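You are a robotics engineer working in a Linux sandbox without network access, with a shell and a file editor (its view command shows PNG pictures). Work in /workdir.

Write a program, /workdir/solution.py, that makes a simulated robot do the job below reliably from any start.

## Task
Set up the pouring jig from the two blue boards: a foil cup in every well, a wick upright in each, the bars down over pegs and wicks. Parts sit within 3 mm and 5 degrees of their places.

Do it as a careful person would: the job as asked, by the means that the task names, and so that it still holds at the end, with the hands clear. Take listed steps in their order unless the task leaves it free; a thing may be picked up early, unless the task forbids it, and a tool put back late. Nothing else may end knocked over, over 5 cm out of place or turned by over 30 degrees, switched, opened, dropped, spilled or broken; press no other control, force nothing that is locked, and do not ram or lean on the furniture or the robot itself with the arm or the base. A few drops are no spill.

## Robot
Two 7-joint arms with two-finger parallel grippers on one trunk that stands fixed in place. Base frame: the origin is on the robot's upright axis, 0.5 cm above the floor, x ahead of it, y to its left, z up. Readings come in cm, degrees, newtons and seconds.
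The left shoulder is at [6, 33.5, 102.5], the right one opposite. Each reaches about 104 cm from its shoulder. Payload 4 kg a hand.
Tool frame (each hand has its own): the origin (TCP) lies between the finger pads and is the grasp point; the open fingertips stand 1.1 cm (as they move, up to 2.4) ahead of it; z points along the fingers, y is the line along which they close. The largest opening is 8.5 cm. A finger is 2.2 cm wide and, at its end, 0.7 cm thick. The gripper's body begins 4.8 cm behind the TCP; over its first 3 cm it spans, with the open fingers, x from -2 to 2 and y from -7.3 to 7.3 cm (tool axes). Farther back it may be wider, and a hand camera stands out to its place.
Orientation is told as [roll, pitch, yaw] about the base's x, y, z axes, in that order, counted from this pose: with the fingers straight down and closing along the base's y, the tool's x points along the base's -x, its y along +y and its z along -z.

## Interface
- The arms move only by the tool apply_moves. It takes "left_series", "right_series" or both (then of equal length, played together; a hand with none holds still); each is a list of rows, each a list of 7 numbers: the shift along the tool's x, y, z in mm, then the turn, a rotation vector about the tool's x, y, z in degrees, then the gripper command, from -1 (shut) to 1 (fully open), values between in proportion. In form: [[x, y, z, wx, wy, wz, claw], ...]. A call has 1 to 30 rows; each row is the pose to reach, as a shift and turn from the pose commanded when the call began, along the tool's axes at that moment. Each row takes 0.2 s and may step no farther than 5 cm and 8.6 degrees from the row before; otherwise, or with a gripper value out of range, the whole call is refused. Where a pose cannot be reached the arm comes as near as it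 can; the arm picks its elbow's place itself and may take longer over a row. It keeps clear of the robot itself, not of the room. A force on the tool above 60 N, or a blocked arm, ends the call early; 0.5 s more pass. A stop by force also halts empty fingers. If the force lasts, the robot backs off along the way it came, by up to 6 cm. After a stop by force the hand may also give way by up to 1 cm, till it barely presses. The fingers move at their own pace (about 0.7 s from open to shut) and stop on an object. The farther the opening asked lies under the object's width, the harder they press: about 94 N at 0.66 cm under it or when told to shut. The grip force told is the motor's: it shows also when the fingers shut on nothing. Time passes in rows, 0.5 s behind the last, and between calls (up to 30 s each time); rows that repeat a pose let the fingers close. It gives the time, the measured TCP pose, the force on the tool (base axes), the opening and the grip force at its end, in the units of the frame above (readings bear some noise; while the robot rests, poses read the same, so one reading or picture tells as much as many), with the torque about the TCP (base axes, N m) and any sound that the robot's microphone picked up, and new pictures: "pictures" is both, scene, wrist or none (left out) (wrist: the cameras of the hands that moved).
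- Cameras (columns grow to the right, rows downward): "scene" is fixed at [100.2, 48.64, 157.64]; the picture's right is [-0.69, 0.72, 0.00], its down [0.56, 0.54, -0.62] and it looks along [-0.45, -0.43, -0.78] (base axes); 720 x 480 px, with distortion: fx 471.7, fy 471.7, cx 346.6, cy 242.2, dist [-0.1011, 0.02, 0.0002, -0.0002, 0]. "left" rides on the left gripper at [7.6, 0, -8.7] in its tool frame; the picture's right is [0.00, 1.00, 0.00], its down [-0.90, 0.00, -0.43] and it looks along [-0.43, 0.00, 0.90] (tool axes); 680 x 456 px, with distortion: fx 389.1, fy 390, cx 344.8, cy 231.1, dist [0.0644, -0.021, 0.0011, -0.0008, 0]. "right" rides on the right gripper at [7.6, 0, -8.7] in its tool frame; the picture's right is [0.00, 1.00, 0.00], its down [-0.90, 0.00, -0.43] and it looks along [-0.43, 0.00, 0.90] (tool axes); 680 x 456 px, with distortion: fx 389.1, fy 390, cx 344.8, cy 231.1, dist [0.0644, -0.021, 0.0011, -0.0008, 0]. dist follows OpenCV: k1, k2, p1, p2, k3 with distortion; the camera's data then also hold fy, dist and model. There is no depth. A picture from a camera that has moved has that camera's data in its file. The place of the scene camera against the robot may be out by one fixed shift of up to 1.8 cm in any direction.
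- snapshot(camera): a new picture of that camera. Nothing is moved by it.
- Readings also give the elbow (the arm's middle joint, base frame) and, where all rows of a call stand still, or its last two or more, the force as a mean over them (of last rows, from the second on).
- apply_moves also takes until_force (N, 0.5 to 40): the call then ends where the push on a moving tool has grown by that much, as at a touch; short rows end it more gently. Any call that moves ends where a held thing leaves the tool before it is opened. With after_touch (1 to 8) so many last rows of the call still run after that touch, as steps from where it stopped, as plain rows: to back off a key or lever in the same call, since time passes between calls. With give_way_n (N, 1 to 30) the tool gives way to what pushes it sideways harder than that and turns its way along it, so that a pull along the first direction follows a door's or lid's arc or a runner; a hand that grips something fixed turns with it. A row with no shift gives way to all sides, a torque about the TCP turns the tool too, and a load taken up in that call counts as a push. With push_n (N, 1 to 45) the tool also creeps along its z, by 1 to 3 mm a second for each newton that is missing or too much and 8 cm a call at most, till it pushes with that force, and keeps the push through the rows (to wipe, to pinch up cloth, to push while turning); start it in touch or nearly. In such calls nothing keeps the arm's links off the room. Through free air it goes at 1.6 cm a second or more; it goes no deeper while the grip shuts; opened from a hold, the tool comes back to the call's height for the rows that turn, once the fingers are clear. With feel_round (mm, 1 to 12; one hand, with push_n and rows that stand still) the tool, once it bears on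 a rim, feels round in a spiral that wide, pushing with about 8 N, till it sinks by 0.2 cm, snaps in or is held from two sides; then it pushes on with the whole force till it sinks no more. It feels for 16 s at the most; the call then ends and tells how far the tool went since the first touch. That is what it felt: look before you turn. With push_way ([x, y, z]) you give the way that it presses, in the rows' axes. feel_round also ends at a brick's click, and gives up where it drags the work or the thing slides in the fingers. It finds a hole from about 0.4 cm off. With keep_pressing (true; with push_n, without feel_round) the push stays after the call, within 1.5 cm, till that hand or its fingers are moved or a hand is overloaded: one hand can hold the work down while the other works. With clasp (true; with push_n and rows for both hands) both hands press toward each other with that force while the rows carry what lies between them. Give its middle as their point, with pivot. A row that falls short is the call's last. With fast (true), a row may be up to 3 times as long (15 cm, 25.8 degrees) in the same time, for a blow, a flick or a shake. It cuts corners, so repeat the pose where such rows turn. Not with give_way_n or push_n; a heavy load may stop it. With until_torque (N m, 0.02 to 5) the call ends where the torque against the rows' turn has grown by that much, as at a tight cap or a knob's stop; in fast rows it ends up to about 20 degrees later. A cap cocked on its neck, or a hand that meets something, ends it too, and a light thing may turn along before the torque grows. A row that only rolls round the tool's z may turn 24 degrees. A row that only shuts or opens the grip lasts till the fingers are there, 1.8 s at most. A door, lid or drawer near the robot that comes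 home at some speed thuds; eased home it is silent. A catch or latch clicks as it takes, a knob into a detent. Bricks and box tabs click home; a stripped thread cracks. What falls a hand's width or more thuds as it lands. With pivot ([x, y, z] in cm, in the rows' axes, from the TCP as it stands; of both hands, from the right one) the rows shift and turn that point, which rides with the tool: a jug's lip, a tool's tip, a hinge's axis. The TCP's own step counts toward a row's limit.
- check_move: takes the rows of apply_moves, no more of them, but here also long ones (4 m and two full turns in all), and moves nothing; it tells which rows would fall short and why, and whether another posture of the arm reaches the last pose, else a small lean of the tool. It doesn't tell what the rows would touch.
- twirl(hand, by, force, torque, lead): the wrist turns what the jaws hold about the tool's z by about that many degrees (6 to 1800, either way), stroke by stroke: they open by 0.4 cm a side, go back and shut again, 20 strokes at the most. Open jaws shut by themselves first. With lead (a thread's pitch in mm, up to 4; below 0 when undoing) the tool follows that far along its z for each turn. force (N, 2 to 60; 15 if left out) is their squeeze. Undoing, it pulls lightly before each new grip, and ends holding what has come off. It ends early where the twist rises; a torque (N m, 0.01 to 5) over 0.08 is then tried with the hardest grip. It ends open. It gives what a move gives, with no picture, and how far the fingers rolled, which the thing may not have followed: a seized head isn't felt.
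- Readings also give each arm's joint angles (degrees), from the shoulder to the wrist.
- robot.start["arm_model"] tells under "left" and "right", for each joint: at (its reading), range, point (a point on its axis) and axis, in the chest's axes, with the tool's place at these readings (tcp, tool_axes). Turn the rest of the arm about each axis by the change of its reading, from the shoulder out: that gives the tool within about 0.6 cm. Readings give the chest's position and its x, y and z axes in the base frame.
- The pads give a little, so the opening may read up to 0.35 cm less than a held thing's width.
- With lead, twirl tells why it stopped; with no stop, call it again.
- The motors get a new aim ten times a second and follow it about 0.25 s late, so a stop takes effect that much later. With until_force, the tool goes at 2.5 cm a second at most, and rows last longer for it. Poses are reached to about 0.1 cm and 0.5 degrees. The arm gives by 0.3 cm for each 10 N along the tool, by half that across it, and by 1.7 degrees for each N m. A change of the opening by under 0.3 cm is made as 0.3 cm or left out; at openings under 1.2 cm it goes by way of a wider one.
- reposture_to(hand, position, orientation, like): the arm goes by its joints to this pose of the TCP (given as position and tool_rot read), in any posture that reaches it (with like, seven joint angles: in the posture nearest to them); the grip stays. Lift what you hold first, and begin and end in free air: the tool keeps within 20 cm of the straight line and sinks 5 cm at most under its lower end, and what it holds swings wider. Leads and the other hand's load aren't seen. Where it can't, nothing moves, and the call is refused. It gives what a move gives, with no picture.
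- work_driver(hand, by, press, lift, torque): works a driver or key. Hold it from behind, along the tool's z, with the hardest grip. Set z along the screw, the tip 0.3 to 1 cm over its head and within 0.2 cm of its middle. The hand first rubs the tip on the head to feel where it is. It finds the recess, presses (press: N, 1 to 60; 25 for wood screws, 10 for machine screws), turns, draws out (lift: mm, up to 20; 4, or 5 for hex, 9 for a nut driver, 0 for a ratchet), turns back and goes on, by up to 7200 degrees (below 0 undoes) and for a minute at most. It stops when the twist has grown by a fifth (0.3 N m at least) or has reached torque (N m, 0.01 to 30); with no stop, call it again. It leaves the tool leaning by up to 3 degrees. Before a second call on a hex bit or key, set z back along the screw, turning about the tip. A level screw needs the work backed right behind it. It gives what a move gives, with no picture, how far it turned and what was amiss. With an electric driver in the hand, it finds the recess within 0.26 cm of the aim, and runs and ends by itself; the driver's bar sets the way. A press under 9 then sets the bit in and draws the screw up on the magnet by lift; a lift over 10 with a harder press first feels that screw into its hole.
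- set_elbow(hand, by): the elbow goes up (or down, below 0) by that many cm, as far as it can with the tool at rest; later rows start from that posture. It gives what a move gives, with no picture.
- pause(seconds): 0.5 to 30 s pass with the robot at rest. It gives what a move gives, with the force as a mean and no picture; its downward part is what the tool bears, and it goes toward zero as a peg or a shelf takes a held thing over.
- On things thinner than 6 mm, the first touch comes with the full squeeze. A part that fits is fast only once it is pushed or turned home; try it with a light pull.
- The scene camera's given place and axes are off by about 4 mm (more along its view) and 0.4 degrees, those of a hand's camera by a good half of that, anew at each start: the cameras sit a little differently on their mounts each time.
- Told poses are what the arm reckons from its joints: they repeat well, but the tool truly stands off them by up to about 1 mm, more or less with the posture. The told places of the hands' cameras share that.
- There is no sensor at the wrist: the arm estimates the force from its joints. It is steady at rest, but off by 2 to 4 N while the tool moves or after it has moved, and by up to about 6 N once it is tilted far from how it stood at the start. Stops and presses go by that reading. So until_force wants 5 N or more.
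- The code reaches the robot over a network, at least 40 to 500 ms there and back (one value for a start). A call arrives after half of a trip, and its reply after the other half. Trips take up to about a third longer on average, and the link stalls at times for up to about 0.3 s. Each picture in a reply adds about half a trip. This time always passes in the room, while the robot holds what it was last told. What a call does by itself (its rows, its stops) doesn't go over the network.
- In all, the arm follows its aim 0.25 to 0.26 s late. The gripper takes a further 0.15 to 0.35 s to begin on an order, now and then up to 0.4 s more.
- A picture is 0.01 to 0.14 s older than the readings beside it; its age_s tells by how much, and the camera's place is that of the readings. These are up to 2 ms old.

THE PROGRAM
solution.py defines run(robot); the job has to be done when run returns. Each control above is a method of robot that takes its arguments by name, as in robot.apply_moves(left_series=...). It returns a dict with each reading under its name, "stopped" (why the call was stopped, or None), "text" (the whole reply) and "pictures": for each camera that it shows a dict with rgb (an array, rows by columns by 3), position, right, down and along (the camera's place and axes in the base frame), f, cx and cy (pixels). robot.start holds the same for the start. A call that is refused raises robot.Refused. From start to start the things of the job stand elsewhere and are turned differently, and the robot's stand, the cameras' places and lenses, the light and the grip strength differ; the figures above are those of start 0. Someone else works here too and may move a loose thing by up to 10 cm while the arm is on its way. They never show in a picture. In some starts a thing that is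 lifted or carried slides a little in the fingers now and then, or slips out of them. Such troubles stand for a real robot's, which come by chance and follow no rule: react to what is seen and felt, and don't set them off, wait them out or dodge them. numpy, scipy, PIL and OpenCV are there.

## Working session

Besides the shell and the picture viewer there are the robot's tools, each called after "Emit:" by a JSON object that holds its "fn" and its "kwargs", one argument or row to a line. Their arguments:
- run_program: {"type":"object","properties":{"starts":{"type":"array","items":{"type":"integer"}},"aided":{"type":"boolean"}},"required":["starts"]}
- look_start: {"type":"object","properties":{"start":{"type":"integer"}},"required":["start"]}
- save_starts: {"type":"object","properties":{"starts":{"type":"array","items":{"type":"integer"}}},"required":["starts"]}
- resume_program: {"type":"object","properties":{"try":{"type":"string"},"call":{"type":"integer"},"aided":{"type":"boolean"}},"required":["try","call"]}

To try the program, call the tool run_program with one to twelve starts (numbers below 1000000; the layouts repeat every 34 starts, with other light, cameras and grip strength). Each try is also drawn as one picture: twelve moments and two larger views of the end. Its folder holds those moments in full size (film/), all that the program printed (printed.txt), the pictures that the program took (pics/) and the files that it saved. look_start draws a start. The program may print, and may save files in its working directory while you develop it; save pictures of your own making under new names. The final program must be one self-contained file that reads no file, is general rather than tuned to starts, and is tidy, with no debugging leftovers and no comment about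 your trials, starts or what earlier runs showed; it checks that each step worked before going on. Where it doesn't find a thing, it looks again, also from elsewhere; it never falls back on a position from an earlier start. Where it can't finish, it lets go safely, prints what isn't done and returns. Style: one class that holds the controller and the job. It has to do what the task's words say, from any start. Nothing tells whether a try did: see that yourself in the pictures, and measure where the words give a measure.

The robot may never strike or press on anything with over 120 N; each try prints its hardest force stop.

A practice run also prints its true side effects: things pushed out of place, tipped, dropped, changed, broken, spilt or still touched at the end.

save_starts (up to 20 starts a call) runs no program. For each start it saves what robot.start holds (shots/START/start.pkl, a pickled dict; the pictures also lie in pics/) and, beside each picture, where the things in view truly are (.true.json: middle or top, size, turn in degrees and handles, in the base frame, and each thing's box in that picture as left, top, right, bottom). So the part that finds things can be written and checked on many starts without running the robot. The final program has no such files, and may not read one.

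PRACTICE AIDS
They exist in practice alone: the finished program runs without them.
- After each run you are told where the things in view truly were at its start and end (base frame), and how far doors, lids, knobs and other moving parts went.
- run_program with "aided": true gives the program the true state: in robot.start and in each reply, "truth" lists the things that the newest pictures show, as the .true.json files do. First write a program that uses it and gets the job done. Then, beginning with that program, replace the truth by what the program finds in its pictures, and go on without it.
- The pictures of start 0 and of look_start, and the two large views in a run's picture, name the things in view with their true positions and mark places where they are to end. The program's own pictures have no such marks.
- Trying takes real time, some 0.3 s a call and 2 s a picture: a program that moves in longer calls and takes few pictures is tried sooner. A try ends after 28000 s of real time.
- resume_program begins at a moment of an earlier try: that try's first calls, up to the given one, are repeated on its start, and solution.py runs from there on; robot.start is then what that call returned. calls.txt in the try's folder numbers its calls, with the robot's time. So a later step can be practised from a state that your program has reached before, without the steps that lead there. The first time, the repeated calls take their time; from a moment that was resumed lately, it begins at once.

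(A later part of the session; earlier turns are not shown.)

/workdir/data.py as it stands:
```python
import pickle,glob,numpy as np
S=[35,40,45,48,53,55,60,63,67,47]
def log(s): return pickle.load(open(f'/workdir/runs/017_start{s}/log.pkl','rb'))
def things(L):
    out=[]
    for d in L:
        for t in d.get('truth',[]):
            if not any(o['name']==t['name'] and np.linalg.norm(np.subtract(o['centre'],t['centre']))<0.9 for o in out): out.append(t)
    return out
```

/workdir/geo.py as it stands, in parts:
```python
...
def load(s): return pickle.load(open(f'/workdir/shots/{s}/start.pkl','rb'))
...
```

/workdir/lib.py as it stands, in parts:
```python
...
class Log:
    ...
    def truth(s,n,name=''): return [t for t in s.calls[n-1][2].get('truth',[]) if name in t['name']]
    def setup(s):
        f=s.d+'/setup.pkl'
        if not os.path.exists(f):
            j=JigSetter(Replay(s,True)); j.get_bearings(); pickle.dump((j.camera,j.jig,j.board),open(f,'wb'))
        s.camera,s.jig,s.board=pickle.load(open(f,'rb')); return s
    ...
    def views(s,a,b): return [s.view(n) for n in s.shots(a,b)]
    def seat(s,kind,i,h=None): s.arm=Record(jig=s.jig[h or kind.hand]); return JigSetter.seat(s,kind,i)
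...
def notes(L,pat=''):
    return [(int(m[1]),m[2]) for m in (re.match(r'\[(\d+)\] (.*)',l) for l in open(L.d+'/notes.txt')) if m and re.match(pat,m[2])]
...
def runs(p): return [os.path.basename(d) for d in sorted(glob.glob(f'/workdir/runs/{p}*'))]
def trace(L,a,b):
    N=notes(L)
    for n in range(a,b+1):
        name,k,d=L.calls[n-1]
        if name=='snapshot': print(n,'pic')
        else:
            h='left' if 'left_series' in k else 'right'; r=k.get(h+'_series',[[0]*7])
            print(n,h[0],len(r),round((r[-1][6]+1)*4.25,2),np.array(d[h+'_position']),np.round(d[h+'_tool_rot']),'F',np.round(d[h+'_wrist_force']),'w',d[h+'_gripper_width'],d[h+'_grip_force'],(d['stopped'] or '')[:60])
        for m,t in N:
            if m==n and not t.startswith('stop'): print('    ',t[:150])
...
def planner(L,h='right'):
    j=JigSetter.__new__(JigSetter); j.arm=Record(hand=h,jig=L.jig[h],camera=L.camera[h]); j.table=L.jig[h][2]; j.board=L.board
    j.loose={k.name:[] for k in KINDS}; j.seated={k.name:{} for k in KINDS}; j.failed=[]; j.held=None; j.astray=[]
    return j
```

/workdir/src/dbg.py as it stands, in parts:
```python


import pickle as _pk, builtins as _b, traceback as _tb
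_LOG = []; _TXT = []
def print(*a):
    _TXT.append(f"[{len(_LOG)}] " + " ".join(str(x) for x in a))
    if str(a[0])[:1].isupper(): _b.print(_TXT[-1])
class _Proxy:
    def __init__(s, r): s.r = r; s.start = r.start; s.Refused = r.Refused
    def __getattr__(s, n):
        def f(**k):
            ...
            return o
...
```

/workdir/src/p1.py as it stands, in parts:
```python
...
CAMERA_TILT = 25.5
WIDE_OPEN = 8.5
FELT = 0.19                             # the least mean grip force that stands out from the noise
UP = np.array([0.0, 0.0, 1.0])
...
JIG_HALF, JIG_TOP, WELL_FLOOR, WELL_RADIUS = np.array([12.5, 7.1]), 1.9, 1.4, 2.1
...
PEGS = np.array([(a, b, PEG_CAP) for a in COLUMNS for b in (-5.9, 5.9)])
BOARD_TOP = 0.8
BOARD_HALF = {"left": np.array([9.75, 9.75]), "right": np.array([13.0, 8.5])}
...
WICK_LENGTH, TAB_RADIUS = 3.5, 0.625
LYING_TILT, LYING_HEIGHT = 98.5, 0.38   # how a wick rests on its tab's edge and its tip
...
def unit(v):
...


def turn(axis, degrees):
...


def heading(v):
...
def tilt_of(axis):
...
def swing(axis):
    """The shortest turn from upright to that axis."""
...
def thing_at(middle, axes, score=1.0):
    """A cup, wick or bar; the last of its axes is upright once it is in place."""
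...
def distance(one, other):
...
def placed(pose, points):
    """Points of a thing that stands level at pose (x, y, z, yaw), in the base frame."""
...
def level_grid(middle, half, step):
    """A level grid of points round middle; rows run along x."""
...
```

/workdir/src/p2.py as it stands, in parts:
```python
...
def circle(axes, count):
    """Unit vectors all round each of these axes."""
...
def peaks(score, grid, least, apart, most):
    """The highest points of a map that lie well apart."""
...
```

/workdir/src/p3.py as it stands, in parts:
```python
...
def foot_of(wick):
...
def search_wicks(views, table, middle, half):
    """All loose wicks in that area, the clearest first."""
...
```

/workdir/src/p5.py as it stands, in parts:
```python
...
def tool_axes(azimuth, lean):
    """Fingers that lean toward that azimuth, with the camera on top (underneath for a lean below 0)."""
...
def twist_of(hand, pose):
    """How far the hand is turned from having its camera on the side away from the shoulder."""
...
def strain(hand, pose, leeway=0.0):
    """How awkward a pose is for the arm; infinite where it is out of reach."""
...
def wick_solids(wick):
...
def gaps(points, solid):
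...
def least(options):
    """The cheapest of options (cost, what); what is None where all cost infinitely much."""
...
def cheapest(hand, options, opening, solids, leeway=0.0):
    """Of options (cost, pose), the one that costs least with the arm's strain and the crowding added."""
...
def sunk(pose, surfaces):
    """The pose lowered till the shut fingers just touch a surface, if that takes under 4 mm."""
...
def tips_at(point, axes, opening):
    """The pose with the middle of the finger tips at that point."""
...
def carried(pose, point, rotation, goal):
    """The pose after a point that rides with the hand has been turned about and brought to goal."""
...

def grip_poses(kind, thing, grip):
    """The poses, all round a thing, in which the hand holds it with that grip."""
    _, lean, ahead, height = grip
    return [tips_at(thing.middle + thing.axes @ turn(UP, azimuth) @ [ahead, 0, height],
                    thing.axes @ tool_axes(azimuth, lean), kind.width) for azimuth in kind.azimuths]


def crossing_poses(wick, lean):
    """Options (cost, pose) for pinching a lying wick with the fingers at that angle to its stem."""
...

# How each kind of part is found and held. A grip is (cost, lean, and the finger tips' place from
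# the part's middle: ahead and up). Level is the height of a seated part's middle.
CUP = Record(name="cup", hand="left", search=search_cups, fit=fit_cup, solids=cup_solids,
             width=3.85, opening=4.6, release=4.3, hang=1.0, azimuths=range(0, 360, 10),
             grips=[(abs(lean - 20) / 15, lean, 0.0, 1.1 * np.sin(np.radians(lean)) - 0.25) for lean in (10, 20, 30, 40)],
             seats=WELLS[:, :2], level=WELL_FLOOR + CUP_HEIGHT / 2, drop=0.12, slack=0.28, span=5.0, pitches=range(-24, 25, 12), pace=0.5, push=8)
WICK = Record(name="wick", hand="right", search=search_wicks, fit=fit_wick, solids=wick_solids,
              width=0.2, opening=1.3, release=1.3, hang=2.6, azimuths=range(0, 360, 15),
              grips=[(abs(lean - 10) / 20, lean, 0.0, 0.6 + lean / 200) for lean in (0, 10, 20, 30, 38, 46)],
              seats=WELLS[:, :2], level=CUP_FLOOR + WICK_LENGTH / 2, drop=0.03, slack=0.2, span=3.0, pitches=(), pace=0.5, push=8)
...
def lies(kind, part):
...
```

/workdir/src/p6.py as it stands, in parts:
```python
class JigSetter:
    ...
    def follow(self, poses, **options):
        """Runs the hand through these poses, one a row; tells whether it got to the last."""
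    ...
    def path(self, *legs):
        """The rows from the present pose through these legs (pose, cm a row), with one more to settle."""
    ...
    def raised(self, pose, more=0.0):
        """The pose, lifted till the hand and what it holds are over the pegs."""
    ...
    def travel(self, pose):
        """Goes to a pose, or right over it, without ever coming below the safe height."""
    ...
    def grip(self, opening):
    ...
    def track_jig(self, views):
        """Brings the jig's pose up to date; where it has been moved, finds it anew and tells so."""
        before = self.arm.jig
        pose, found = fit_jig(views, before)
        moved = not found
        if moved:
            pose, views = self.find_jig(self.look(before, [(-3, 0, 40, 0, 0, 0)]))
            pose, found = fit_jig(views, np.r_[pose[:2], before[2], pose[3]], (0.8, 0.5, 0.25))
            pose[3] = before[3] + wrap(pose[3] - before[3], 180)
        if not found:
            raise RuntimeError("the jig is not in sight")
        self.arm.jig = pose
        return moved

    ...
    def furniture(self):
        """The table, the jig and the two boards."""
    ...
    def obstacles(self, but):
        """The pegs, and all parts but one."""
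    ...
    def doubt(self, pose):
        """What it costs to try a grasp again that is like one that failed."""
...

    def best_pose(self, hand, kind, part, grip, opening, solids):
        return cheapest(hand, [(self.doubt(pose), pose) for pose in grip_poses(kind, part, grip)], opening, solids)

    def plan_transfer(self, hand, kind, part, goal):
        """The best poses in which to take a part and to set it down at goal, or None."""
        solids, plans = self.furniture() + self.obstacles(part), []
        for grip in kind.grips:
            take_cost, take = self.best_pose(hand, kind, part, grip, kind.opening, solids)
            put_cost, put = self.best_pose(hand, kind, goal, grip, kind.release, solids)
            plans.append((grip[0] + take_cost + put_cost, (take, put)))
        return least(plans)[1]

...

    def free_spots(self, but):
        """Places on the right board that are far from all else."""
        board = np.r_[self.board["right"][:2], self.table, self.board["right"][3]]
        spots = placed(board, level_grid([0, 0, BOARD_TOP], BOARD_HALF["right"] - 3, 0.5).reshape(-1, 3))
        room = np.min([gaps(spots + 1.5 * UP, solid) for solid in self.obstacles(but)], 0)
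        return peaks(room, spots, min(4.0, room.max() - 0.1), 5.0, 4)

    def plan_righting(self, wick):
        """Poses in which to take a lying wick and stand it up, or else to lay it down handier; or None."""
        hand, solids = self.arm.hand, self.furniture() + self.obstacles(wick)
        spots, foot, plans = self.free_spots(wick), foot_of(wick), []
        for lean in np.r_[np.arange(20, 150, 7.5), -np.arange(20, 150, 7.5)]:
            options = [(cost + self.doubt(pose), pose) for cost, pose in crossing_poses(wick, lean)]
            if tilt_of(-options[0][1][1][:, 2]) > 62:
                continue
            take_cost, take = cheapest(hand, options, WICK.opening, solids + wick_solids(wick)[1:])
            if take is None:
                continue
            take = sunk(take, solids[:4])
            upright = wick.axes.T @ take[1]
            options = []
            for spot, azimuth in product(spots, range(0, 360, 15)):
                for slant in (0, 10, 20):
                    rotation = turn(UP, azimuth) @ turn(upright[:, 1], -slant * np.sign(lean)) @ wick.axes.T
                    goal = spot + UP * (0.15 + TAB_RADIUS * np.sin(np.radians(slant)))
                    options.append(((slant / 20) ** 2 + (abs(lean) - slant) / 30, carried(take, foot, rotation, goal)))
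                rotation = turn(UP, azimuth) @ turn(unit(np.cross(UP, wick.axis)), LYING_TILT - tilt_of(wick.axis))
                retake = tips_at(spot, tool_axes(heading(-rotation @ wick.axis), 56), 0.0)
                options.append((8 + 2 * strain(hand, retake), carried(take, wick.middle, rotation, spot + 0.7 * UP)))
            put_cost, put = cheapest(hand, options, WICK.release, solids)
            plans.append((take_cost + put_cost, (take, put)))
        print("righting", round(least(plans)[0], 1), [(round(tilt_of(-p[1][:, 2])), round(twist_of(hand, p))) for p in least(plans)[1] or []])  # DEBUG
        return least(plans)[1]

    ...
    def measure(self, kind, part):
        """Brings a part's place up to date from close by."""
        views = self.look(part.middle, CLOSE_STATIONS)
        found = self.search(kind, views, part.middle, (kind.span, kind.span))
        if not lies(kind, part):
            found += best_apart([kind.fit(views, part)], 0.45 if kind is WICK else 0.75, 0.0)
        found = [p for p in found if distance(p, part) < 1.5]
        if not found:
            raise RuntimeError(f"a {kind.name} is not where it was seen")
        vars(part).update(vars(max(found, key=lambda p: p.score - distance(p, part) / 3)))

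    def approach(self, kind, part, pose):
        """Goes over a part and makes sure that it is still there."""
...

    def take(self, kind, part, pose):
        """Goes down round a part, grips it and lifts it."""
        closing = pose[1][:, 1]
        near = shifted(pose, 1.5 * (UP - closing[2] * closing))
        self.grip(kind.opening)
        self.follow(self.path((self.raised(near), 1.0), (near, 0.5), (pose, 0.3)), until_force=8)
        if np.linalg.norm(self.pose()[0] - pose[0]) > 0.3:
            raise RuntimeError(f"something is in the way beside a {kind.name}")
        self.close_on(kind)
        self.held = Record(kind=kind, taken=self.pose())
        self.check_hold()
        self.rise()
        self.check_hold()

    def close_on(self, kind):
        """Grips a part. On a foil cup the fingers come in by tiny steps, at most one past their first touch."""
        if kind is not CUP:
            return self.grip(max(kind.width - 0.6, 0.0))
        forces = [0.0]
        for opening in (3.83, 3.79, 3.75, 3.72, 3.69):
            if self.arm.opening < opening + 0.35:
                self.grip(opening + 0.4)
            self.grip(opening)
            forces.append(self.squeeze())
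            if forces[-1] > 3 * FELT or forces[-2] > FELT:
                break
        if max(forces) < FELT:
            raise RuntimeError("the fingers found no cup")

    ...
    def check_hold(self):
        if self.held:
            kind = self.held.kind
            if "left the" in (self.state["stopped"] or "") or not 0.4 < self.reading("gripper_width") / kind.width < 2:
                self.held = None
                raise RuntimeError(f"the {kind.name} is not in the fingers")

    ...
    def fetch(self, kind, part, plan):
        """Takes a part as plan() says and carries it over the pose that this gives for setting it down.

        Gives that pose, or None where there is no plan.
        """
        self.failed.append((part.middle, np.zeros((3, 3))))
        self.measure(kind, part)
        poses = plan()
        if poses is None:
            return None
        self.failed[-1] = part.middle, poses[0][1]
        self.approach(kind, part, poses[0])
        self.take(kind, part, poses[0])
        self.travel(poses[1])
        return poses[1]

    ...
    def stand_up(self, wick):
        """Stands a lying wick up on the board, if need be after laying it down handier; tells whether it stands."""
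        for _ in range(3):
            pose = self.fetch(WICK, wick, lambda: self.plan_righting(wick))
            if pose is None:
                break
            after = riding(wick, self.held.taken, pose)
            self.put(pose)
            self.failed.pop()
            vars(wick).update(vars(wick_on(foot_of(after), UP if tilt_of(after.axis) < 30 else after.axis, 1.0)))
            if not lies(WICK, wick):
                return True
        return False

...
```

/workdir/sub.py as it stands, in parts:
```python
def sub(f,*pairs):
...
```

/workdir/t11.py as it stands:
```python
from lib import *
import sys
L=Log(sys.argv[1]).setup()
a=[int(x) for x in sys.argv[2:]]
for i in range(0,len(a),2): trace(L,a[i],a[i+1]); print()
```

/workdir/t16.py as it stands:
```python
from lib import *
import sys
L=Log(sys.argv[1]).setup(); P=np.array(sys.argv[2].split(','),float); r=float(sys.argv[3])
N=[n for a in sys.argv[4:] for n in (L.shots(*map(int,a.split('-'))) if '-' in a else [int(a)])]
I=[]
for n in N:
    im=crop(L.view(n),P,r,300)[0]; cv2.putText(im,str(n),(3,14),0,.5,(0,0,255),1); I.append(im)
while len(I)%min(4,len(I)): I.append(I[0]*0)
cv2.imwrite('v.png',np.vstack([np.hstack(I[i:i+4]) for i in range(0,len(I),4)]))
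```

View /workdir/v.png

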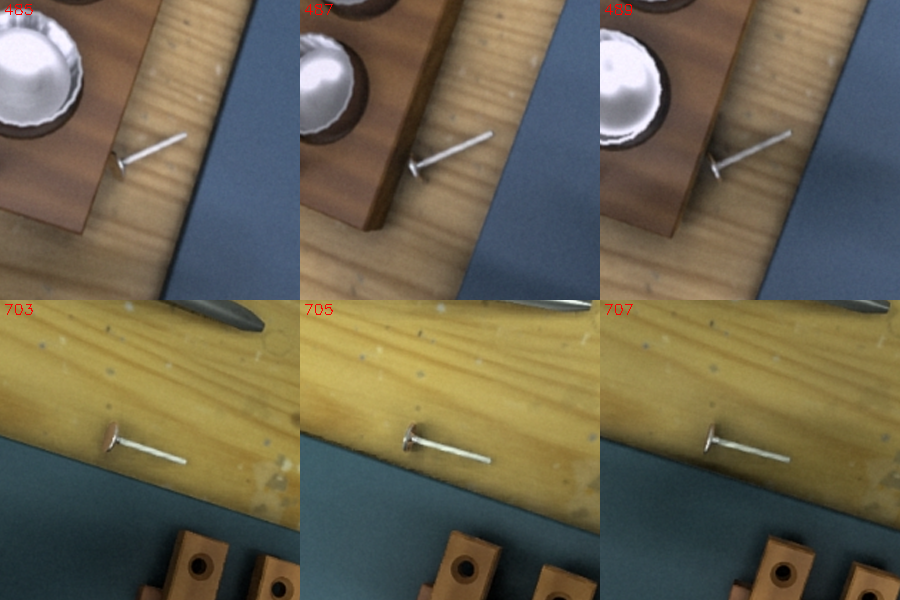

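```bash
cd /workdir && cat t30.py; python3 - <<'E'
from lib import *
L=Log('024_start187').setup()
print(L.truth(440,'wick')[0])
print(L.jig,L.board)
for n,t in notes(L,'held wick')[:1]: print(n,t)
E
python3 t16.py 024_start187 66.45,-7.25,75.96 2.2 410-416; python3 t11.py 024_start187 416 427
```

```text
from lib import *
import sys
# what truly was there at each mishap
for r in [r for p in sys.argv[1:] for r in runs(p)]:
    L=Log(r); A=notes(L,'approach')
    for n,t in notes(L,'Looking'):
        a=[x for x in A if x[0]<=n]
        if not a or n-a[-1][0]>60: continue
        m,s=a[-1]; kind=s.split()[1]; P=np.array(s.split('[')[1].split(']')[0].split(),float); nm={'cup':'foil cup','wick':'straight wick','bar':'wick bar'}[kind]
        after=[x for k in L.shots(n+1,n+45) for x in L.truth(k,nm)]
        near=min(after,key=lambda x:np.linalg.norm(x['centre']-P),default=None)
        h=hand_at(L,m); W=[(round((c[1][h+'_series'][0][6]+1)*4.25,2) if c[0]=='apply_moves' else 'p',c[2][h+'_grip_force']) for c in L.calls[m:n] if c[0]!='snapshot' and (c[0]!='apply_moves' or h+'_series' in c[1])]
        print(r[9:],n,t[15:45],P,'after',near and (near['centre'],near['tilt']),' '.join(('%s:'%o if o!='p' else '')+'%g'%f for o,f in W if o=='p' or o<4)[-90:] if kind=='cup' else '')
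{'name': 'long straight wick', 'centre': [81.3, -15.8, 77.2], 'size': [1.3, 1.2, 3.5], 'yaw': 117.0, 'tilt': 0, 'foot_top_z': [75.5, 79.0]}
{'left': array([ 72.15,   7.68,  75.54, -87.18]), 'right': array([ 72.14,   7.61,  75.58, -87.  ])} {'left': array([  67.1 ,   34.7 ,   75.54, -178.5 ]), 'right': array([ 72.2 , -21.8 ,  75.54, -87.  ])}
338 held wick [74.27, 16.44, 84.41] [[0.9785, 0.2062, -0.0013], [-0.2062, 0.9785, -0.0044], [0.0003, 0.0046, 1.0]]
416 pic
     approach wick [66.45 -7.25 75.96] 0.84 [-0.05 -0.22  0.03] 0.99 3
417 r 1 1.3 [66.41 -7.35 84.41] [   0.   -4. -109.] F [-2. -1. -1.] w 1.28 0.1 
418 r 18 1.3 [66.42 -7.3  78.04] [   0.   -4. -109.] F [-0. -1.  0.] w 1.28 0.0 
419 r 1 0.0 [66.42 -7.3  78.04] [   0.   -4. -109.] F [-0. -1.  0.] w 0.24 67.6 
420 r 9 0.0 [66.43 -7.37 87.08] [   0.   -4. -109.] F [-1. -1. -3.] w 0.24 67.0 
421 r 21 0.0 [ 66.47 -14.54  87.32] [ -0.  62. 150.] F [-2. -1. -1.] w 0.24 66.9 
422 r 5 0.0 [ 66.47 -16.01  87.4 ] [  0.  75. 132.] F [-2.  0. -2.] w 0.24 67.8 
423 r 2 0.0 [ 66.48 -16.02  87.43] [  0.  75. 132.] F [-2.  0. -2.] w 0.24 66.9 
424 r 17 0.0 [ 66.46 -15.99  79.43] [  0.  75. 132.] F [-2.  0. -2.] w 0.24 67.2 
425 r 6 0.0 [ 66.47 -15.99  78.74] [  0.  75. 132.] F [-1.  1. -1.] w 0.24 66.6 
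     put wick [-0.   -0.05 -0.04] [-0.8, 1.2, -1.1]
426 r 1 1.3 [ 66.47 -15.99  78.76] [  0.  75. 132.] F [-1.  1. -1.] w 1.28 0.1 
427 r 7 1.3 [ 66.47 -15.97  84.82] [  0.  75. 132.] F [-1. -0. -2.] w 1.28 0.1 
```

View /workdir/v.png

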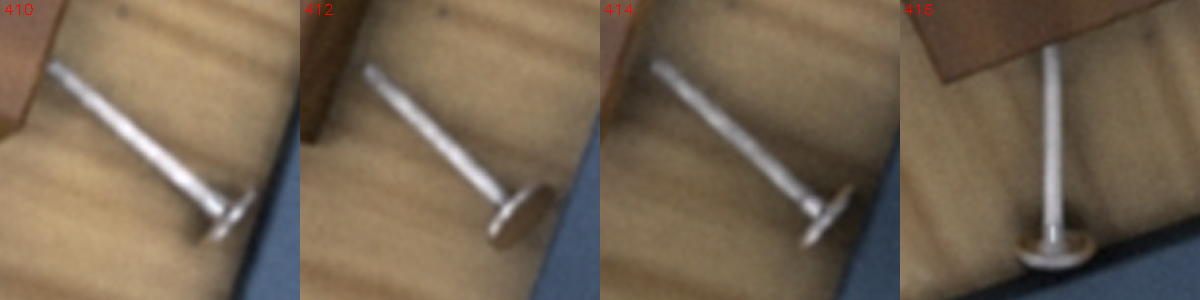

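```bash
cd /workdir && cat > t31.py <<'E'
from lib import *
import sys
from multiprocessing import Pool
L=Log('024_start187').setup()
def scene():
    j=planner(L)
    for i in range(8): j.seated['cup'][i]=j.seat(CUP,i)
    for i in (0,1,2,5): j.seated['wick'][i]=j.seat(WICK,i)
    return j
def lying(j,rng,level):
    F=j.furniture()
    while True:
        m=np.array([rng.uniform(52,86),rng.uniform(-38,24),j.table+level+LYING_HEIGHT])
        ax=turn(UP,rng.uniform(0,360))@turn([0,1,0],LYING_TILT)@UP; w=thing_at(m,swing(ax))
        P=np.r_[foot_of(w)+TAB_RADIUS*circle(ax,16),foot_of(w)+np.linspace(0,3.5,12)[:,None]*ax]; R=np.r_[[0.0]*16,[0.1]*12]
        if level==0:
            g=min((gaps(P,s)-R).min() for s in (F[1],F[3]))
            if 0<g<1.2: return w
        else:
            g=min((gaps(P,s)-R).min() for s in j.obstacles(None))
            if g>0 and gaps(P*[1,1,0]+[0,0,j.table+1],F[1]).max()<0 and min(np.linalg.norm((c.middle-m)[:2]) for c in j.seated['cup'].values())>2: return w
LEANS=np.r_[np.arange(20,150,7.5),-np.arange(20,150,7.5)]
def famA(j,w,S):
    return min(cheapest('right',o,1.3,S+wick_solids(w)[1:])[0] for o in (crossing_poses(w,l) for l in LEANS[::2]) if tilt_of(-o[0][1][1][:,2])<62)
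def famB(j,w,S,op=0.8):
    return min(cheapest('right',o,op,S+wick_solids(w)[1:])[0] for o in (crossing_poses(w,l) for l in LEANS[::2]) if tilt_of(-o[0][1][1][:,2])<62)
def tab_poses(w):
    O=[]
    for side,lean,(x,z) in product((-90,90),range(-45,46,15),[(x,-0.27) for x in (0,-.3,.3,-.6,.6,-.9,.9)]+[(s*1.37,z) for s in (-1,1) for z in (0.1,0.4)]):
        axes=tool_axes(heading(w.axis)+side,lean)
        O.append((abs(lean)/30+abs(x),tips_at(foot_of(w)+axes@[x,0,z],axes,0.0)))
    return O
def famC(j,w,S,op=0.8): return cheapest('right',tab_poses(w),op,S)[0]
def one(a):
    j=scene(); w=lying(j,np.random.default_rng(a[0]),a[1]); S=j.furniture()+j.obstacles(None)
    S=[s for s in S if gaps(w.middle[None],s)[0]<9]
    return famA(j,w,S),famB(j,w,S),famC(j,w,S),famC(j,w,S,1.3)
if __name__=='__main__':
    for level in (0,JIG_TOP):
        R=np.array(Pool().map(one,[(i,level) for i in range(96)])); ok=np.isfinite(R)
        print(level,ok.mean(0),'A|C',(ok[:,0]|ok[:,2]).mean(),'B|C',(ok[:,1]|ok[:,2]).mean(),'A|C1.3',(ok[:,0]|ok[:,3]).mean())
E
nproc; time OMP_NUM_THREADS=1 python3 t31.py
```

```text
2
0 [0.61 0.64 0.62 0.61] A|C 0.8333333333333334 B|C 0.8333333333333334 A|C1.3 0.8229166666666666
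1.9 [0.22 0.26 0.45 0.4 ] A|C 0.5625 B|C 0.6041666666666666 A|C1.3 0.5104166666666666
real	1m54.028s
user	3m38.401s
sys	0m0.073s
```

```bash
cd /workdir && cat > t32.py <<'E'
from lib import *
import sys
tot=0
for r in [r for p in sys.argv[1:] for r in runs(p)]:
    try: L=Log(r); L.camera,L.jig,L.board=pickle.load(open(L.d+'/setup.pkl','rb'))
    except Exception: continue
    tot+=1; A=notes(L,'approach')
    for n,c in enumerate(L.calls,1):
        if c[0]=='apply_moves' and 'left the' in (c[2]['stopped'] or ''):
            a=[x for x in A if x[0]<=n]
            if not a: continue
            m,s=a[-1]; kind=s.split()[1]; nm={'cup':'foil cup','wick':'straight wick','bar':'wick bar'}[kind]; P=np.array(s.split('[')[1].split(']')[0].split(),float)
            before={tuple(x['centre']) for k in range(1,m+1) for x in L.truth(k,nm)}
            after=[x for k in range(n+1,min(n+45,len(L.calls))) for x in L.truth(k,nm) if min(np.linalg.norm(np.subtract(x['centre'],b)) for b in before)>0.45]
            h='left' if 'left_series' in c[1] else 'right'; T=L.jig[h][2]; H=np.array(c[2][h+'_position'])
            print(r,n,kind,'hand moved %.0f'%np.linalg.norm((H-P)[:2]),'->',[(round(np.linalg.norm((x['centre']-P)[:2]),1),round(x['centre'][2]-T,1),x['tilt']) for x in after[-1:]])
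print(tot)
E
python3 t32.py 01 02 | sed 's/np.float64//g'
```

```text
019_start82 572 wick hand moved 0 -> [((2.2), (0.3), 98)]
020_start70 221 cup hand moved 1 -> []
020_start81 505 wick hand moved 0 -> [((1.0), (0.3), 98)]
020_start81 769 bar hand moved 25 -> []
023_start71 611 wick hand moved 0 -> []
023_start71 667 wick hand moved 0 -> [((25.1), (3.4), 0)]
024_start101 545 wick hand moved 0 -> [((14.7), (2.7), 0)]
024_start101 602 wick hand moved 0 -> [((4.7), (2.7), 0)]
024_start101 823 bar hand moved 8 -> []
024_start187 440 wick hand moved 17 -> [((10.6), (0.3), 98)]
024_start192 495 wick hand moved 0 -> [((2.5), (1.2), 98)]
024_start192 600 wick hand moved 0 -> [((2.8), (0.4), 98)]
024_start82 576 wick hand moved 0 -> []
43
```

```bash
cd /workdir && cat > t33.py <<'E'
from t31 import *
def one2(a):
    j=scene(); w=lying(j,np.random.default_rng(a[0]),a[1]); S=j.furniture()+j.obstacles(None)
    S=[s for s in S if gaps(w.middle[None],s)[0]<9]
    c=famC(j,w,S)
    return w,(0 if np.isfinite(c) else 1 if np.isfinite(famB(j,w,S)) else 2)
def show(R):
    j=scene(); k=18; im=np.full((36*k,64*k,3),255,np.uint8); px=lambda P:np.round(np.stack([(25-np.array(P)[...,1])*k,(87-np.array(P)[...,0])*k],-1)).astype(np.int32)
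    for s in j.furniture()[1:]: cv2.polylines(im,[px(s.middle+np.array([[1,1,0],[1,-1,0],[-1,-1,0],[-1,1,0]])*s.half@s.axes.T)],True,(0,0,0))
    for c in j.seated['cup'].values(): cv2.circle(im,tuple(map(int,px(c.middle))),int(1.94*k),(120,120,120))
    for p in list(placed(j.arm.jig,PEGS))+[c.middle for c in j.seated['wick'].values()]: cv2.circle(im,tuple(map(int,px(p))),4,(0,0,0),-1)
    for w,c in R:
        col=[(0,170,0),(255,120,0),(0,0,255)][c]; f=foot_of(w); s=unit(np.cross(UP,w.axis))*.625
        cv2.polylines(im,[px([f,f+3.5*w.axis]),px([f-s,f+s])],False,col,2 if c==2 else 1,cv2.LINE_AA)
    cv2.imwrite('v.png',im)
if __name__=='__main__': show(Pool().map(one2,[(i,l) for l,n in ((0,96),(JIG_TOP,40)) for i in range(n)]))
E
time OMP_NUM_THREADS=1 python3 t33.py
```

```text
real	0m18.120s
user	0m32.322s
sys	0m0.086s
```

View /workdir/v.png

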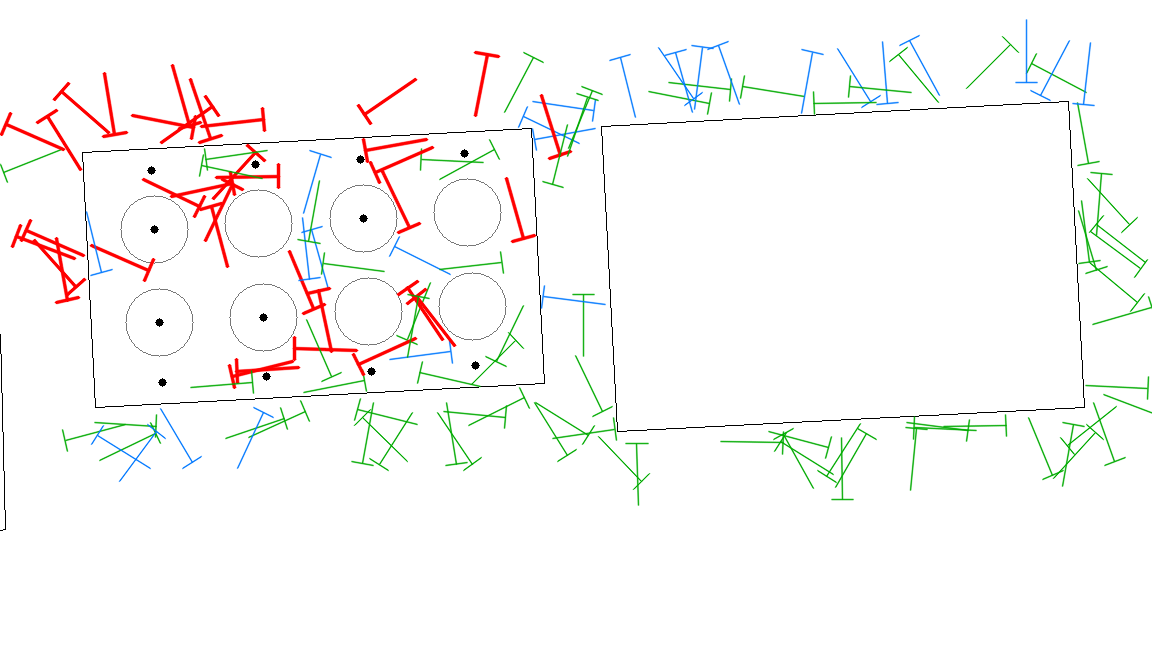

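```bash
cd /workdir && cat sub.py build.py && python3 - <<'E'
from sub import *
sub('p5',('''# How each kind of part is found and held.''','''def tab_poses(wick):
    """Options (cost, pose) for pinching a lying wick's tab by its faces, over the stem or beside it."""
    options = []
    places = [(x, 0, -0.27) for x in np.linspace(-0.9, 0.9, 7)] + list(product((-1.37, 1.37), [0], (0.15, 0.4)))
    for side, lean, place in product((-90, 90), range(-45, 46, 15), places):
        axes = levelling(wick, 90).T @ tool_axes(heading(wick.axis) + side, lean)
        options.append((abs(lean) / 30 + abs(place[0]), tips_at(foot_of(wick) + axes @ place, axes, 0.0)))
    return options


def levelling(wick, tilt):
    """The shortest turn that brings a wick to that tilt."""
    return turn(unit(np.cross(UP, wick.axis)), tilt - tilt_of(wick.axis))


def standing_poses(wick, take, lean, spots):
    """Options (cost, pose) for standing a wick, pinched at that angle to its stem, on one of the spots."""
    options = []
    for spot, azimuth, slant in product(spots, range(0, 360, 15), (0, 10, 20)):
        rotation = turn(UP, azimuth) @ wick.axes.T @ turn(take[1][:, 1], -slant * np.sign(lean))
        goal = spot + UP * (0.15 + TAB_RADIUS * np.sin(np.radians(slant)))
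        options.append(((slant / 20) ** 2 + (abs(lean) - slant) / 30, carried(take, foot_of(wick), rotation, goal)))
    return options


def laying_poses(hand, wick, take, spots):
    """Options (cost, pose) for laying a wick on one of the spots, turned so that it is easy to take again."""
    options = []
    for spot, azimuth in product(spots, range(0, 360, 15)):
        rotation = turn(UP, azimuth) @ levelling(wick, LYING_TILT)
        retake = tips_at(spot, tool_axes(heading(-rotation @ wick.axis), 56), 0.0)
        options.append((8 + 2 * strain(hand, retake), carried(take, wick.middle, rotation, spot + 0.7 * UP)))
    return options


# How each kind of part is found and held.'''))
put('p6','free_spots','''    def free_spots(self, but):
        """Places on the working arm's board that are far from all else."""
        board, half = self.board[self.arm.hand], BOARD_HALF[self.arm.hand]
        grid = level_grid([0, 0, BOARD_TOP], half - 3, 0.5).reshape(-1, 3)
        spots = placed(np.r_[board[:2], self.table, board[3]], grid)
        room = np.min([gaps(spots + 1.5 * UP, solid) for solid in self.obstacles(but)], 0)
        return peaks(room, spots, min(4.0, room.max() - 0.1), 5.0, 4)
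''')
put('p6','plan_righting','''    def plan_righting(self, wick):
        """Poses in which to take a lying wick and stand it up, or else to lay it down handier; or None."""
        hand, solids = self.arm.hand, self.furniture() + self.obstacles(wick)
        spots, plans = self.free_spots(wick), []
        for lean in np.r_[np.arange(20, 150, 7.5), -np.arange(20, 150, 7.5)]:
            options = [option for option in crossing_poses(wick, lean) if tilt_of(-option[1][1][:, 2]) < 63]
            take_cost, take = self.best_pose(hand, options, WICK.opening, solids + wick_solids(wick)[1:])
            if take:
                take = sunk(take, solids[:4])
                options = standing_poses(wick, take, lean, spots) + laying_poses(hand, wick, take, spots)
                put_cost, put = cheapest(hand, options, WICK.release, solids)
                plans.append((take_cost + put_cost, (take, put)))
        take_cost, take = self.best_pose(hand, tab_poses(wick), WICK.opening, solids)
        if take:
            put_cost, put = cheapest(hand, laying_poses(hand, wick, take, spots), WICK.release, solids)
            plans.append((3 + take_cost + put_cost, (take, put)))
        print("righting", round(least(plans)[0], 1), round(take_cost, 1), [(round(tilt_of(-p[1][:, 2])), round(twist_of(hand, p))) for p in least(plans)[1] or []])  # DEBUG
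        return least(plans)[1]
''')
sub('p6',('''    def best_pose(self, hand, kind, part, grip, opening, solids):
        return cheapest(hand, [(self.doubt(pose), pose) for pose in grip_poses(kind, part, grip)], opening, solids)
''','''    def best_pose(self, hand, options, opening, solids):
        return cheapest(hand, [(cost + self.doubt(pose), pose) for cost, pose in options], opening, solids)
'''),
('self.best_pose(hand, kind, part, grip, kind.opening, solids)','self.best_pose(hand, grip_poses(kind, part, grip), kind.opening, solids)'),
('self.best_pose(hand, kind, goal, grip, kind.release, solids)','self.best_pose(hand, grip_poses(kind, goal, grip), kind.release, solids)'),
('plans.append((grip[0] + take_cost + put_cost, (take, put)))','plans.append((take_cost + put_cost, (take, put)))'),
('''        """Brings a part's place up to date from close by."""''','''        """Brings a part's place up to date from close by; tells False where a doubtful part proves to be none."""'''),
('''        if not found:
            raise RuntimeError(f"a {kind.name} is not where it was seen")
        vars(part).update(vars(max(found, key=lambda p: p.score - distance(p, part) / 3)))
''','''        if found:
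            vars(part).update(vars(max(found, key=lambda p: p.score - distance(p, part) / 3)))
        elif part.score > 0.8 or not lies(kind, part):
            raise RuntimeError(f"a {kind.name} is not where it was seen")
        return bool(found)
'''),
('''        self.measure(kind, part)
        poses = plan()
        if poses is None:
''','''        poses = self.measure(kind, part) and plan()
        if not poses:
'''))
put('p5','grip_poses','''def grip_poses(kind, thing, grip):
    """Options (cost, pose), all round a thing, for holding it with that grip."""
    cost, lean, ahead, height = grip
    return [(cost / 2, tips_at(thing.middle + thing.axes @ turn(UP, azimuth) @ [ahead, 0, height],
                               thing.axes @ tool_axes(azimuth, lean), kind.width)) for azimuth in kind.azimuths]
''')
E
python3 - <<'E'
import sys; sys.path.insert(0,'/workdir')
from lib import *
for r,a,b,P in (('024_start187',484,489,[69.8,-6.7,76]),('024_start192',702,707,[68.5,-16.3,76.8]),('024_start187',409,414,[66.45,-7.25,76]),('024_start192',627,632,[53.8,-10.2,77.6])):
    L=Log(r).setup(); j=planner(L); V=L.views(a,b)
    for i in range(8): j.seated['cup'][i]=j.seat(CUP,i)
    w=search_wicks(V,j.table,np.array(P),(3,3))[0]; t=time.time(); p=j.plan_righting(w); print(w.middle,w.axis,time.time()-t, p and (p[0][0]+2.42*p[0][1][:,2]-foot_of(w))@p[0][1])
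E
python3 build.py
```

```text
def sub(f,*pairs):
    s=open('/workdir/src/'+f+'.py').read()
    for a,b in pairs:
        assert a in s,(f,a); s=s.replace(a,b)
    open('/workdir/src/'+f+'.py','w').write(s)
def put(f,name,text):
    """replace def `name` (function or method) by text"""
    import re
    s=open('/workdir/src/'+f+'.py').read()
    m=re.search(r'^( *)def '+name+r'\(',s,re.M); ind=len(m.group(1))
    e=re.search(r'\n\n+(?= {0,%d}\S)'%ind,s[m.start():])
    end=m.start()+e.start() if e else len(s.rstrip())
    open('/workdir/src/'+f+'.py','w').write(s[:m.start()]+text.strip('\n')+s[end:])
import glob,sys,os
s=''.join(open(f).read() for f in sorted(glob.glob('/workdir/src/p[0-9].py')))
mode=sys.argv[1] if len(sys.argv)>1 else 'dbg'
if mode=='final': s=''.join(l for l in s.splitlines(True) if '# DEBUG' not in l)
else:
    if mode!='dbg': s+=open(f'/workdir/src/{mode}.py').read()
    s+=open('/workdir/src/dbg.py').read().replace('MAIN','JigSetter(_Proxy(robot)).run()' if mode=='dbg' else 'experiment(_Proxy(robot))')
open('/workdir/solution.py','w').write(s); compile(s,'solution.py','exec'); print(len(s.splitlines()),'lines')
righting inf inf []
[69.84 -6.76 75.96] [ 0.72 -0.67 -0.15] 4.544095516204834 None
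righting 11.9 0.4 [(8, -17), (8, -13)]
[ 68.52 -16.3   76.78] [-0.01 -0.99 -0.15] 6.2220234870910645 [ 0.3   0.   -0.27]
righting 7.4 inf [(4, 48), (75, 87)]
[66.51 -7.09 75.96] [ 0.31  0.94 -0.15] 4.689511299133301 [1.59 0.   0.47]
righting 4.6 0.0 [(56, 59), (22, -1)]
[ 53.83 -10.25  77.58] [-0.09 -0.98 -0.15] 8.636840581893921 [-0.12  0.   -0.68]
1520 lines
```

```bash
cd /workdir && cat > t34.py <<'E'
from lib import *
L=Log('024_start187').setup(); j=planner(L)
for i in range(8): j.seated['cup'][i]=j.seat(CUP,i)
w=search_wicks(L.views(484,489),j.table,np.array([69.8,-6.7,76]),(3,3))[0]
S=j.furniture()+j.obstacles(None); S=[s for s in S if gaps(w.middle[None],s)[0]<9]
def cp(wick,lean,rolls,asides):
    options = []
    for roll, along, depth, aside in product(rolls, np.arange(1.0, 3.3, 0.3), (0.3, 0.22, 0.15),asides):
        axes = wick.axes @ tool_axes(heading(wick.axis) + roll + 180 * (lean < 0), lean)
        through = unit(axes[:, 2] - (axes[:, 2] @ wick.axis) * wick.axis)
        corner = 1.1 * np.clip(axes[:, 0] @ through / 0.3, -1, 1) * axes[:, 0]
        options.append((abs(roll) / 12 + 0.08 / depth ** 2 + 2 * max(along - 2.6, 0), tips_at(foot_of(wick) + along * wick.axis + depth * through - corner+aside*axes[:,1], axes, 0.0)))
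    return options
for op,asides in ((1.3,(0,)),(1.3,(-.3,0,.3)),(1.0,(0,)),(0.8,(0,)),(0.7,(0,)),(0.6,(0,))):
    print(op,asides,[round(cheapest('right',cp(w,l,(0,-8,8,-16,16),asides),op,S+wick_solids(w)[1:])[0],1) for l in (65,72.5,80,87.5,95,-65,-72.5,-80,-87.5,-95)],cheapest('right',tab_poses(w),op,S)[0])
E
python3 t34.py | sed 's/np.float64//g'
```

```text
1.3 (0,) [inf, inf, inf, inf, inf, inf, inf, inf, inf, inf] inf
1.3 (-0.3, 0, 0.3) [inf, inf, inf, inf, inf, inf, inf, inf, inf, inf] inf
1.0 (0,) [inf, inf, inf, inf, inf, inf, inf, inf, inf, inf] inf
0.8 (0,) [inf, inf, inf, inf, (7.9), inf, inf, inf, inf, (8.2)] inf
0.7 (0,) [inf, inf, inf, inf, (7.6), inf, inf, inf, inf, (7.9)] inf
0.6 (0,) [inf, inf, inf, inf, (7.2), inf, inf, inf, inf, (7.5)] inf
```

```bash
cd /workdir && python3 - <<'E'
from sub import *
sub('p6',('''    def plan_righting(self, wick):
        """Poses in which to take a lying wick and stand it up, or else to lay it down handier; or None."""''','''    def plan_righting(self, wick, opening):
        """A plan for taking a lying wick and standing it up, or else for laying it down handier; or None."""'''),
('self.best_pose(hand, options, WICK.opening, solids + wick','self.best_pose(hand, options, opening, solids + wick'),
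('tab_poses(wick), WICK.opening, solids)','tab_poses(wick), opening, solids)'),
('''                plans.append((take_cost + put_cost, (take, put)))
        take_cost''','''                plans.append((take_cost + put_cost, Record(take=take, opening=opening, put=put)))
        take_cost'''),
('plans.append((3 + take_cost + put_cost, (take, put)))','plans.append((3 + take_cost + put_cost, Record(take=take, opening=opening, put=put)))'),
('plans.append((take_cost + put_cost, (take, put)))','plans.append((take_cost + put_cost, Record(take=take, opening=kind.opening, put=put)))'),
('"""The best poses in which to take a part and to set it down at goal, or None."""','"""The best plan for taking a part and setting it down at goal, or None."""'),
('round(take_cost, 1), [(round(tilt_of(-p[1][:, 2])), round(twist_of(hand, p))) for p in least(plans)[1] or []])','opening, round(take_cost, 1), [(round(tilt_of(-p[1][:, 2])), round(twist_of(hand, p))) for q in [least(plans)[1]] if q for p in (q.take, q.put)])'),
('''    def take(self, kind, part, pose):''','''    def take(self, kind, pose, opening):'''),
('''        self.grip(kind.opening)
        self.follow(self.path((self.raised(near)''','''        self.grip(opening)
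        self.follow(self.path((self.raised(near)'''),
('''            pose = self.fetch(WICK, wick, lambda: self.plan_righting(wick))''','''            pose = self.fetch(WICK, wick, lambda: (self.plan_righting(wick, WICK.opening)
                                                   or self.plan_righting(wick, NARROW_OPEN)))'''))
put('p6','fetch','''    def fetch(self, kind, part, make_plan):
        """Measures a part, plans, takes it and carries it over the pose for setting it down.

        Gives that pose, or None where there is no plan.
        """
        self.failed.append((part.middle, np.zeros((3, 3))))
        plan = self.measure(kind, part) and make_plan()
        if not plan:
            return None
        self.failed[-1] = part.middle, plan.take[1]
        self.approach(kind, part, plan.take)
        self.take(kind, plan.take, plan.opening)
        self.travel(plan.put)
        return plan.put
''')
sub('p1',('WIDE_OPEN = 8.5','WIDE_OPEN, NARROW_OPEN = 8.5, 0.7'))
E
python3 build.py
```

```text
1521 lines
```

Emit:
{"fn": "resume_program", "kwargs": {
  "try": "024_start192",
  "call": 700,
  "aided": true
}}

```text
start 192: the program ran to its end; ended at 1625 s after 260 calls; force stops 0; side effects: none; picture: runs/025_start192/film.png
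truly, at the start (base frame, cm): pouring jig middle [61.2, 11.5, 79.2], turned -92.0 degrees; pleated foil cup middle [51.2, 47.5, 78.0], turned 72.0 degrees; pleated foil cup middle [51.0, 38.5, 78.0], turned -68.0 degrees; pleated foil cup middle [50.8, 31.7, 78.0], turned -45.0 degrees; pleated foil cup middle [65.2, 49.0, 77.8], turned -38.0 degrees; pleated foil cup middle [57.6, 38.3, 78.0], turned 1.0 degrees; pleated foil cup middle [57.4, 31.5, 78.0], turned 24.0 degrees; pleated foil cup middle [64.3, 41.5, 78.0], turned 47.0 degrees; pleated foil cup middle [64.1, 34.7, 78.0], turned 70.0 degrees; long straight wick middle [48.9, -20.7, 78.2], turned 38.0 degrees; long straight wick middle [61.2, -11.1, 79.0], turned 180.0 degrees; long straight wick middle [48.9, -10.9, 78.2], turned 65.0 degrees; long straight wick middle [68.6, -13.3, 78.2], turned 87.0 degrees; long straight wick middle [48.4, -28.6, 78.2], turned 72.0 degrees; long straight wick middle [54.2, -7.5, 79.0], turned -2.0 degrees; long straight wick middle [66.7, -9.8, 79.0], turned 102.0 degrees
truly, at the end (base frame, cm): pouring jig middle [61.4, 11.5, 79.2], turned -92.0 degrees; pleated foil cup middle [59.3, 20.3, 78.6], turned -33.0 degrees; pleated foil cup middle [63.7, 2.6, 78.6], turned -160.0 degrees; pleated foil cup middle [63.9, 8.4, 78.6], turned -128.0 degrees; pleated foil cup middle [64.2, 14.3, 78.6], turned -120.0 degrees; pleated foil cup middle [58.6, 2.9, 78.6], turned -61.0 degrees; pleated foil cup middle [58.8, 8.7, 78.6], turned -47.0 degrees; pleated foil cup middle [64.4, 20.0, 78.6], turned -35.0 degrees; pleated foil cup middle [59.0, 14.5, 78.6], turned 7.0 degrees; long straight wick middle [63.9, 8.6, 79.8], turned 32.0 degrees; long straight wick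 middle [64.3, 20.1, 79.8], turned -138.0 degrees; long straight wick middle [58.9, 14.5, 79.8], turned 74.0 degrees; long straight wick middle [64.2, 14.3, 79.8], turned 152.0 degrees; long straight wick middle [58.7, 8.7, 79.8], turned 24.0 degrees; long straight wick middle [63.7, 2.7, 79.8], turned 114.0 degrees; long straight wick middle [59.2, 20.3, 79.8], turned 110.0 degrees
```

```bash
cd /workdir && grep -v "sits\|held\|slid" runs/025_start192/notes.txt | cut -c1-230 | head -24; cat runs/025_start192/printed.txt; tail -22 runs/025_start192/notes.txt | cut -c1-70
```

```text
[74] survey wick [([68.5, -16.2, 76.8], 98, 0.91), ([69.5, -22.2, 76.8], 98, 0.65), ([57.2, 19.4, 78.9], 76, 0.63)]
[86] righting 11.8 1.3 0.5 [(8, -17), (8, -21)]
[88] approach wick [ 68.5  -16.24  76.78] 0.95 [-0.01 -0.03  0.  ] 1.03 8
[96] put wick [0.1  0.06 0.08] [-2.7, 1.4, -0.1]
[104] righting 4.5 1.3 0.0 [(49, 76), (40, -51)]
[106] approach wick [ 61.65 -12.97  77.58] 0.98 [0.04 0.03 0.  ] 1.06 49
[115] put wick [0.08 0.01 0.04] [0.0, -0.8, -0.6]
[125] approach wick [53.45 -7.7  78.95] 0.9 [ 0.02 -0.03  0.  ] 0.86 10
[134] put wick [0.1  0.03 0.04] [-0.2, 0.7, 2.3]
[160] survey bar [([58.6, -18.4, 78.5], 0, 0.93), ([58.4, -25.2, 78.5], 0, 0.91), ([58.5, -21.8, 78.5], 0, 0.89), ([58.3, -28.6, 78.5], 0, 0.86)]
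[168] approach bar [ 58.62 -18.42  78.44] 0.92 [-0.07  0.02 -0.13] 0.8 20
[177] put bar [0.12 0.04 0.1 ] [0.5, -1.3, 0.5]
[189] approach bar [ 58.36 -25.21  78.48] 0.91 [-0.23 -0.   -0.44] 0.8 10
[203] put bar [ 0.11 -0.01  0.08] [0.4, -0.2, 1.2]
[215] approach bar [ 58.48 -21.81  78.46] 0.91 [-0.04  0.   -0.  ] 0.91 20
[224] put bar [ 0.08 -0.    0.1 ] [-0.3, 0.7, 0.1]
[236] approach bar [ 58.24 -28.6   78.47] 0.92 [-0.01 -0.01 -0.01] 0.93 10
[245] put bar [0.12 0.02 0.08] [1.5, 2.6, 3.8]
[245] put bar [0.12 0.02 0.08] [1.5, 2.6, 3.8]
[249] sits bar 3 1 [ 0.05 -0.02 -0.04] 0.2 0.91
[259] sits bar 0 5 [ 0.04  0.03 -0.03] 0.1 0.93
[259] sits bar 1 5 [ 0.06  0.02 -0.02] 0.2 0.91
[259] sits bar 2 5 [ 0.05 -0.   -0.02] 0.2 0.88
[259] sits bar 3 5 [ 0.03 -0.   -0.01] 0.1 0.88
[259] sits wick 0 5 [ 0.   -0.01  0.  ] 0.0 1.0
[259] sits wick 1 5 [-0.04 -0.01  0.  ] 0.0 1.0
[259] sits wick 2 5 [-0.05  0.05  0.  ] 0.0 1.0
[259] sits wick 3 5 [0.04 0.03 0.  ] 0.0 1.0
[259] sits wick 4 5 [0.02 0.04 0.  ] 0.0 1.0
[259] sits wick 5 5 [-0.02  0.09  0.  ] 0.0 1.0
[259] sits wick 6 5 [0.07 0.01 0.  ] 0.0 1.0
[259] sits wick 7 5 [ 0.07 -0.03  0.  ] 0.0 1.0
[259] sits cup 0 5 [ 0.14 -0.01 -0.01] 1.3 0.68
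[259] sits cup 1 5 [ 0.09 -0.   -0.  ] 0.4 0.66
[259] sits cup 2 5 [ 0.09  0.01 -0.02] 1.0 0.69
[259] sits cup 3 5 [ 0.09  0.03 -0.01] 0.6 0.73
[259] sits cup 4 5 [ 0.08  0.05 -0.01] 1.0 0.7
[259] sits cup 5 5 [ 0.03 -0.03 -0.  ] 0.6 0.68
[259] sits cup 6 5 [ 0.09  0.04 -0.01] 1.3 0.75
[259] sits cup 7 5 [ 0.04 -0.05  0.  ] 1.4 0.7
```

Emit:
{"fn": "resume_program", "kwargs": {
  "try": "024_start187",
  "call": 570,
  "aided": true
}}

```text
start 187: the program ran to its end; ended at 1444 s after 242 calls; force stops 0; side effects: none; picture: runs/026_start187/film.png
truly, at the start (base frame, cm): pouring jig middle [72.1, 7.6, 78.2], turned -87.0 degrees; pleated foil cup middle [60.2, 41.3, 77.1], turned -88.0 degrees; pleated foil cup middle [60.4, 34.5, 77.1], turned -65.0 degrees; pleated foil cup middle [60.6, 27.7, 77.1], turned -42.0 degrees; pleated foil cup middle [65.7, 43.8, 77.1], turned -6.0 degrees; pleated foil cup middle [67.0, 34.7, 77.1], turned 4.0 degrees; pleated foil cup middle [67.2, 27.9, 77.1], turned 27.0 degrees; pleated foil cup middle [73.5, 38.3, 77.1], turned 50.0 degrees; pleated foil cup middle [74.6, 27.3, 77.1], turned -71.0 degrees; long straight wick middle [81.3, -15.8, 77.2], turned 117.0 degrees; long straight wick middle [79.7, -11.5, 78.0], turned 32.0 degrees; long straight wick middle [74.7, -18.7, 78.0], turned -25.0 degrees; long straight wick middle [66.5, -7.1, 75.9], turned -12.0 degrees; long straight wick middle [61.6, -11.9, 77.2], turned 44.0 degrees; long straight wick middle [63.1, -35.1, 77.2], turned 164.0 degrees; long straight wick middle [68.2, -14.9, 78.0], turned -69.0 degrees
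truly, at the end (base frame, cm): pouring jig middle [72.1, 7.7, 78.2], turned -87.0 degrees; pleated foil cup middle [70.0, -1.1, 77.7], turned -144.0 degrees; pleated foil cup middle [74.2, 16.5, 77.7], turned -132.0 degrees; pleated foil cup middle [75.1, -0.8, 77.7], turned -99.0 degrees; pleated foil cup middle [69.2, 16.2, 77.7], turned -12.0 degrees; pleated foil cup middle [69.4, 10.4, 77.7], turned -43.0 degrees; pleated foil cup middle [74.6, 10.7, 77.7], turned -2.0 degrees; pleated foil cup middle [74.8, 4.9, 77.7], turned 3.0 degrees; pleated foil cup middle [69.7, 4.7, 77.7], turned -94.0 degrees; long straight wick middle [75.2, -0.8, 78.8], turned 127.0 degrees; long straight wick middle [69.6, 4.7, 78.8], turned 52.0 degrees; long straight wick middle [74.2, 16.5, 78.8], turned -38.0 degrees; long straight wick middle [70.0, -1.1, 78.8], turned -78.0 degrees; long straight wick middle [69.3, 10.5, 78.8], turned -31.0 degrees; long straight wick middle [69.1, 16.2, 78.8], turned 96.0 degrees; long straight wick middle [74.9, 4.9, 78.8], turned -124.0 degrees
```

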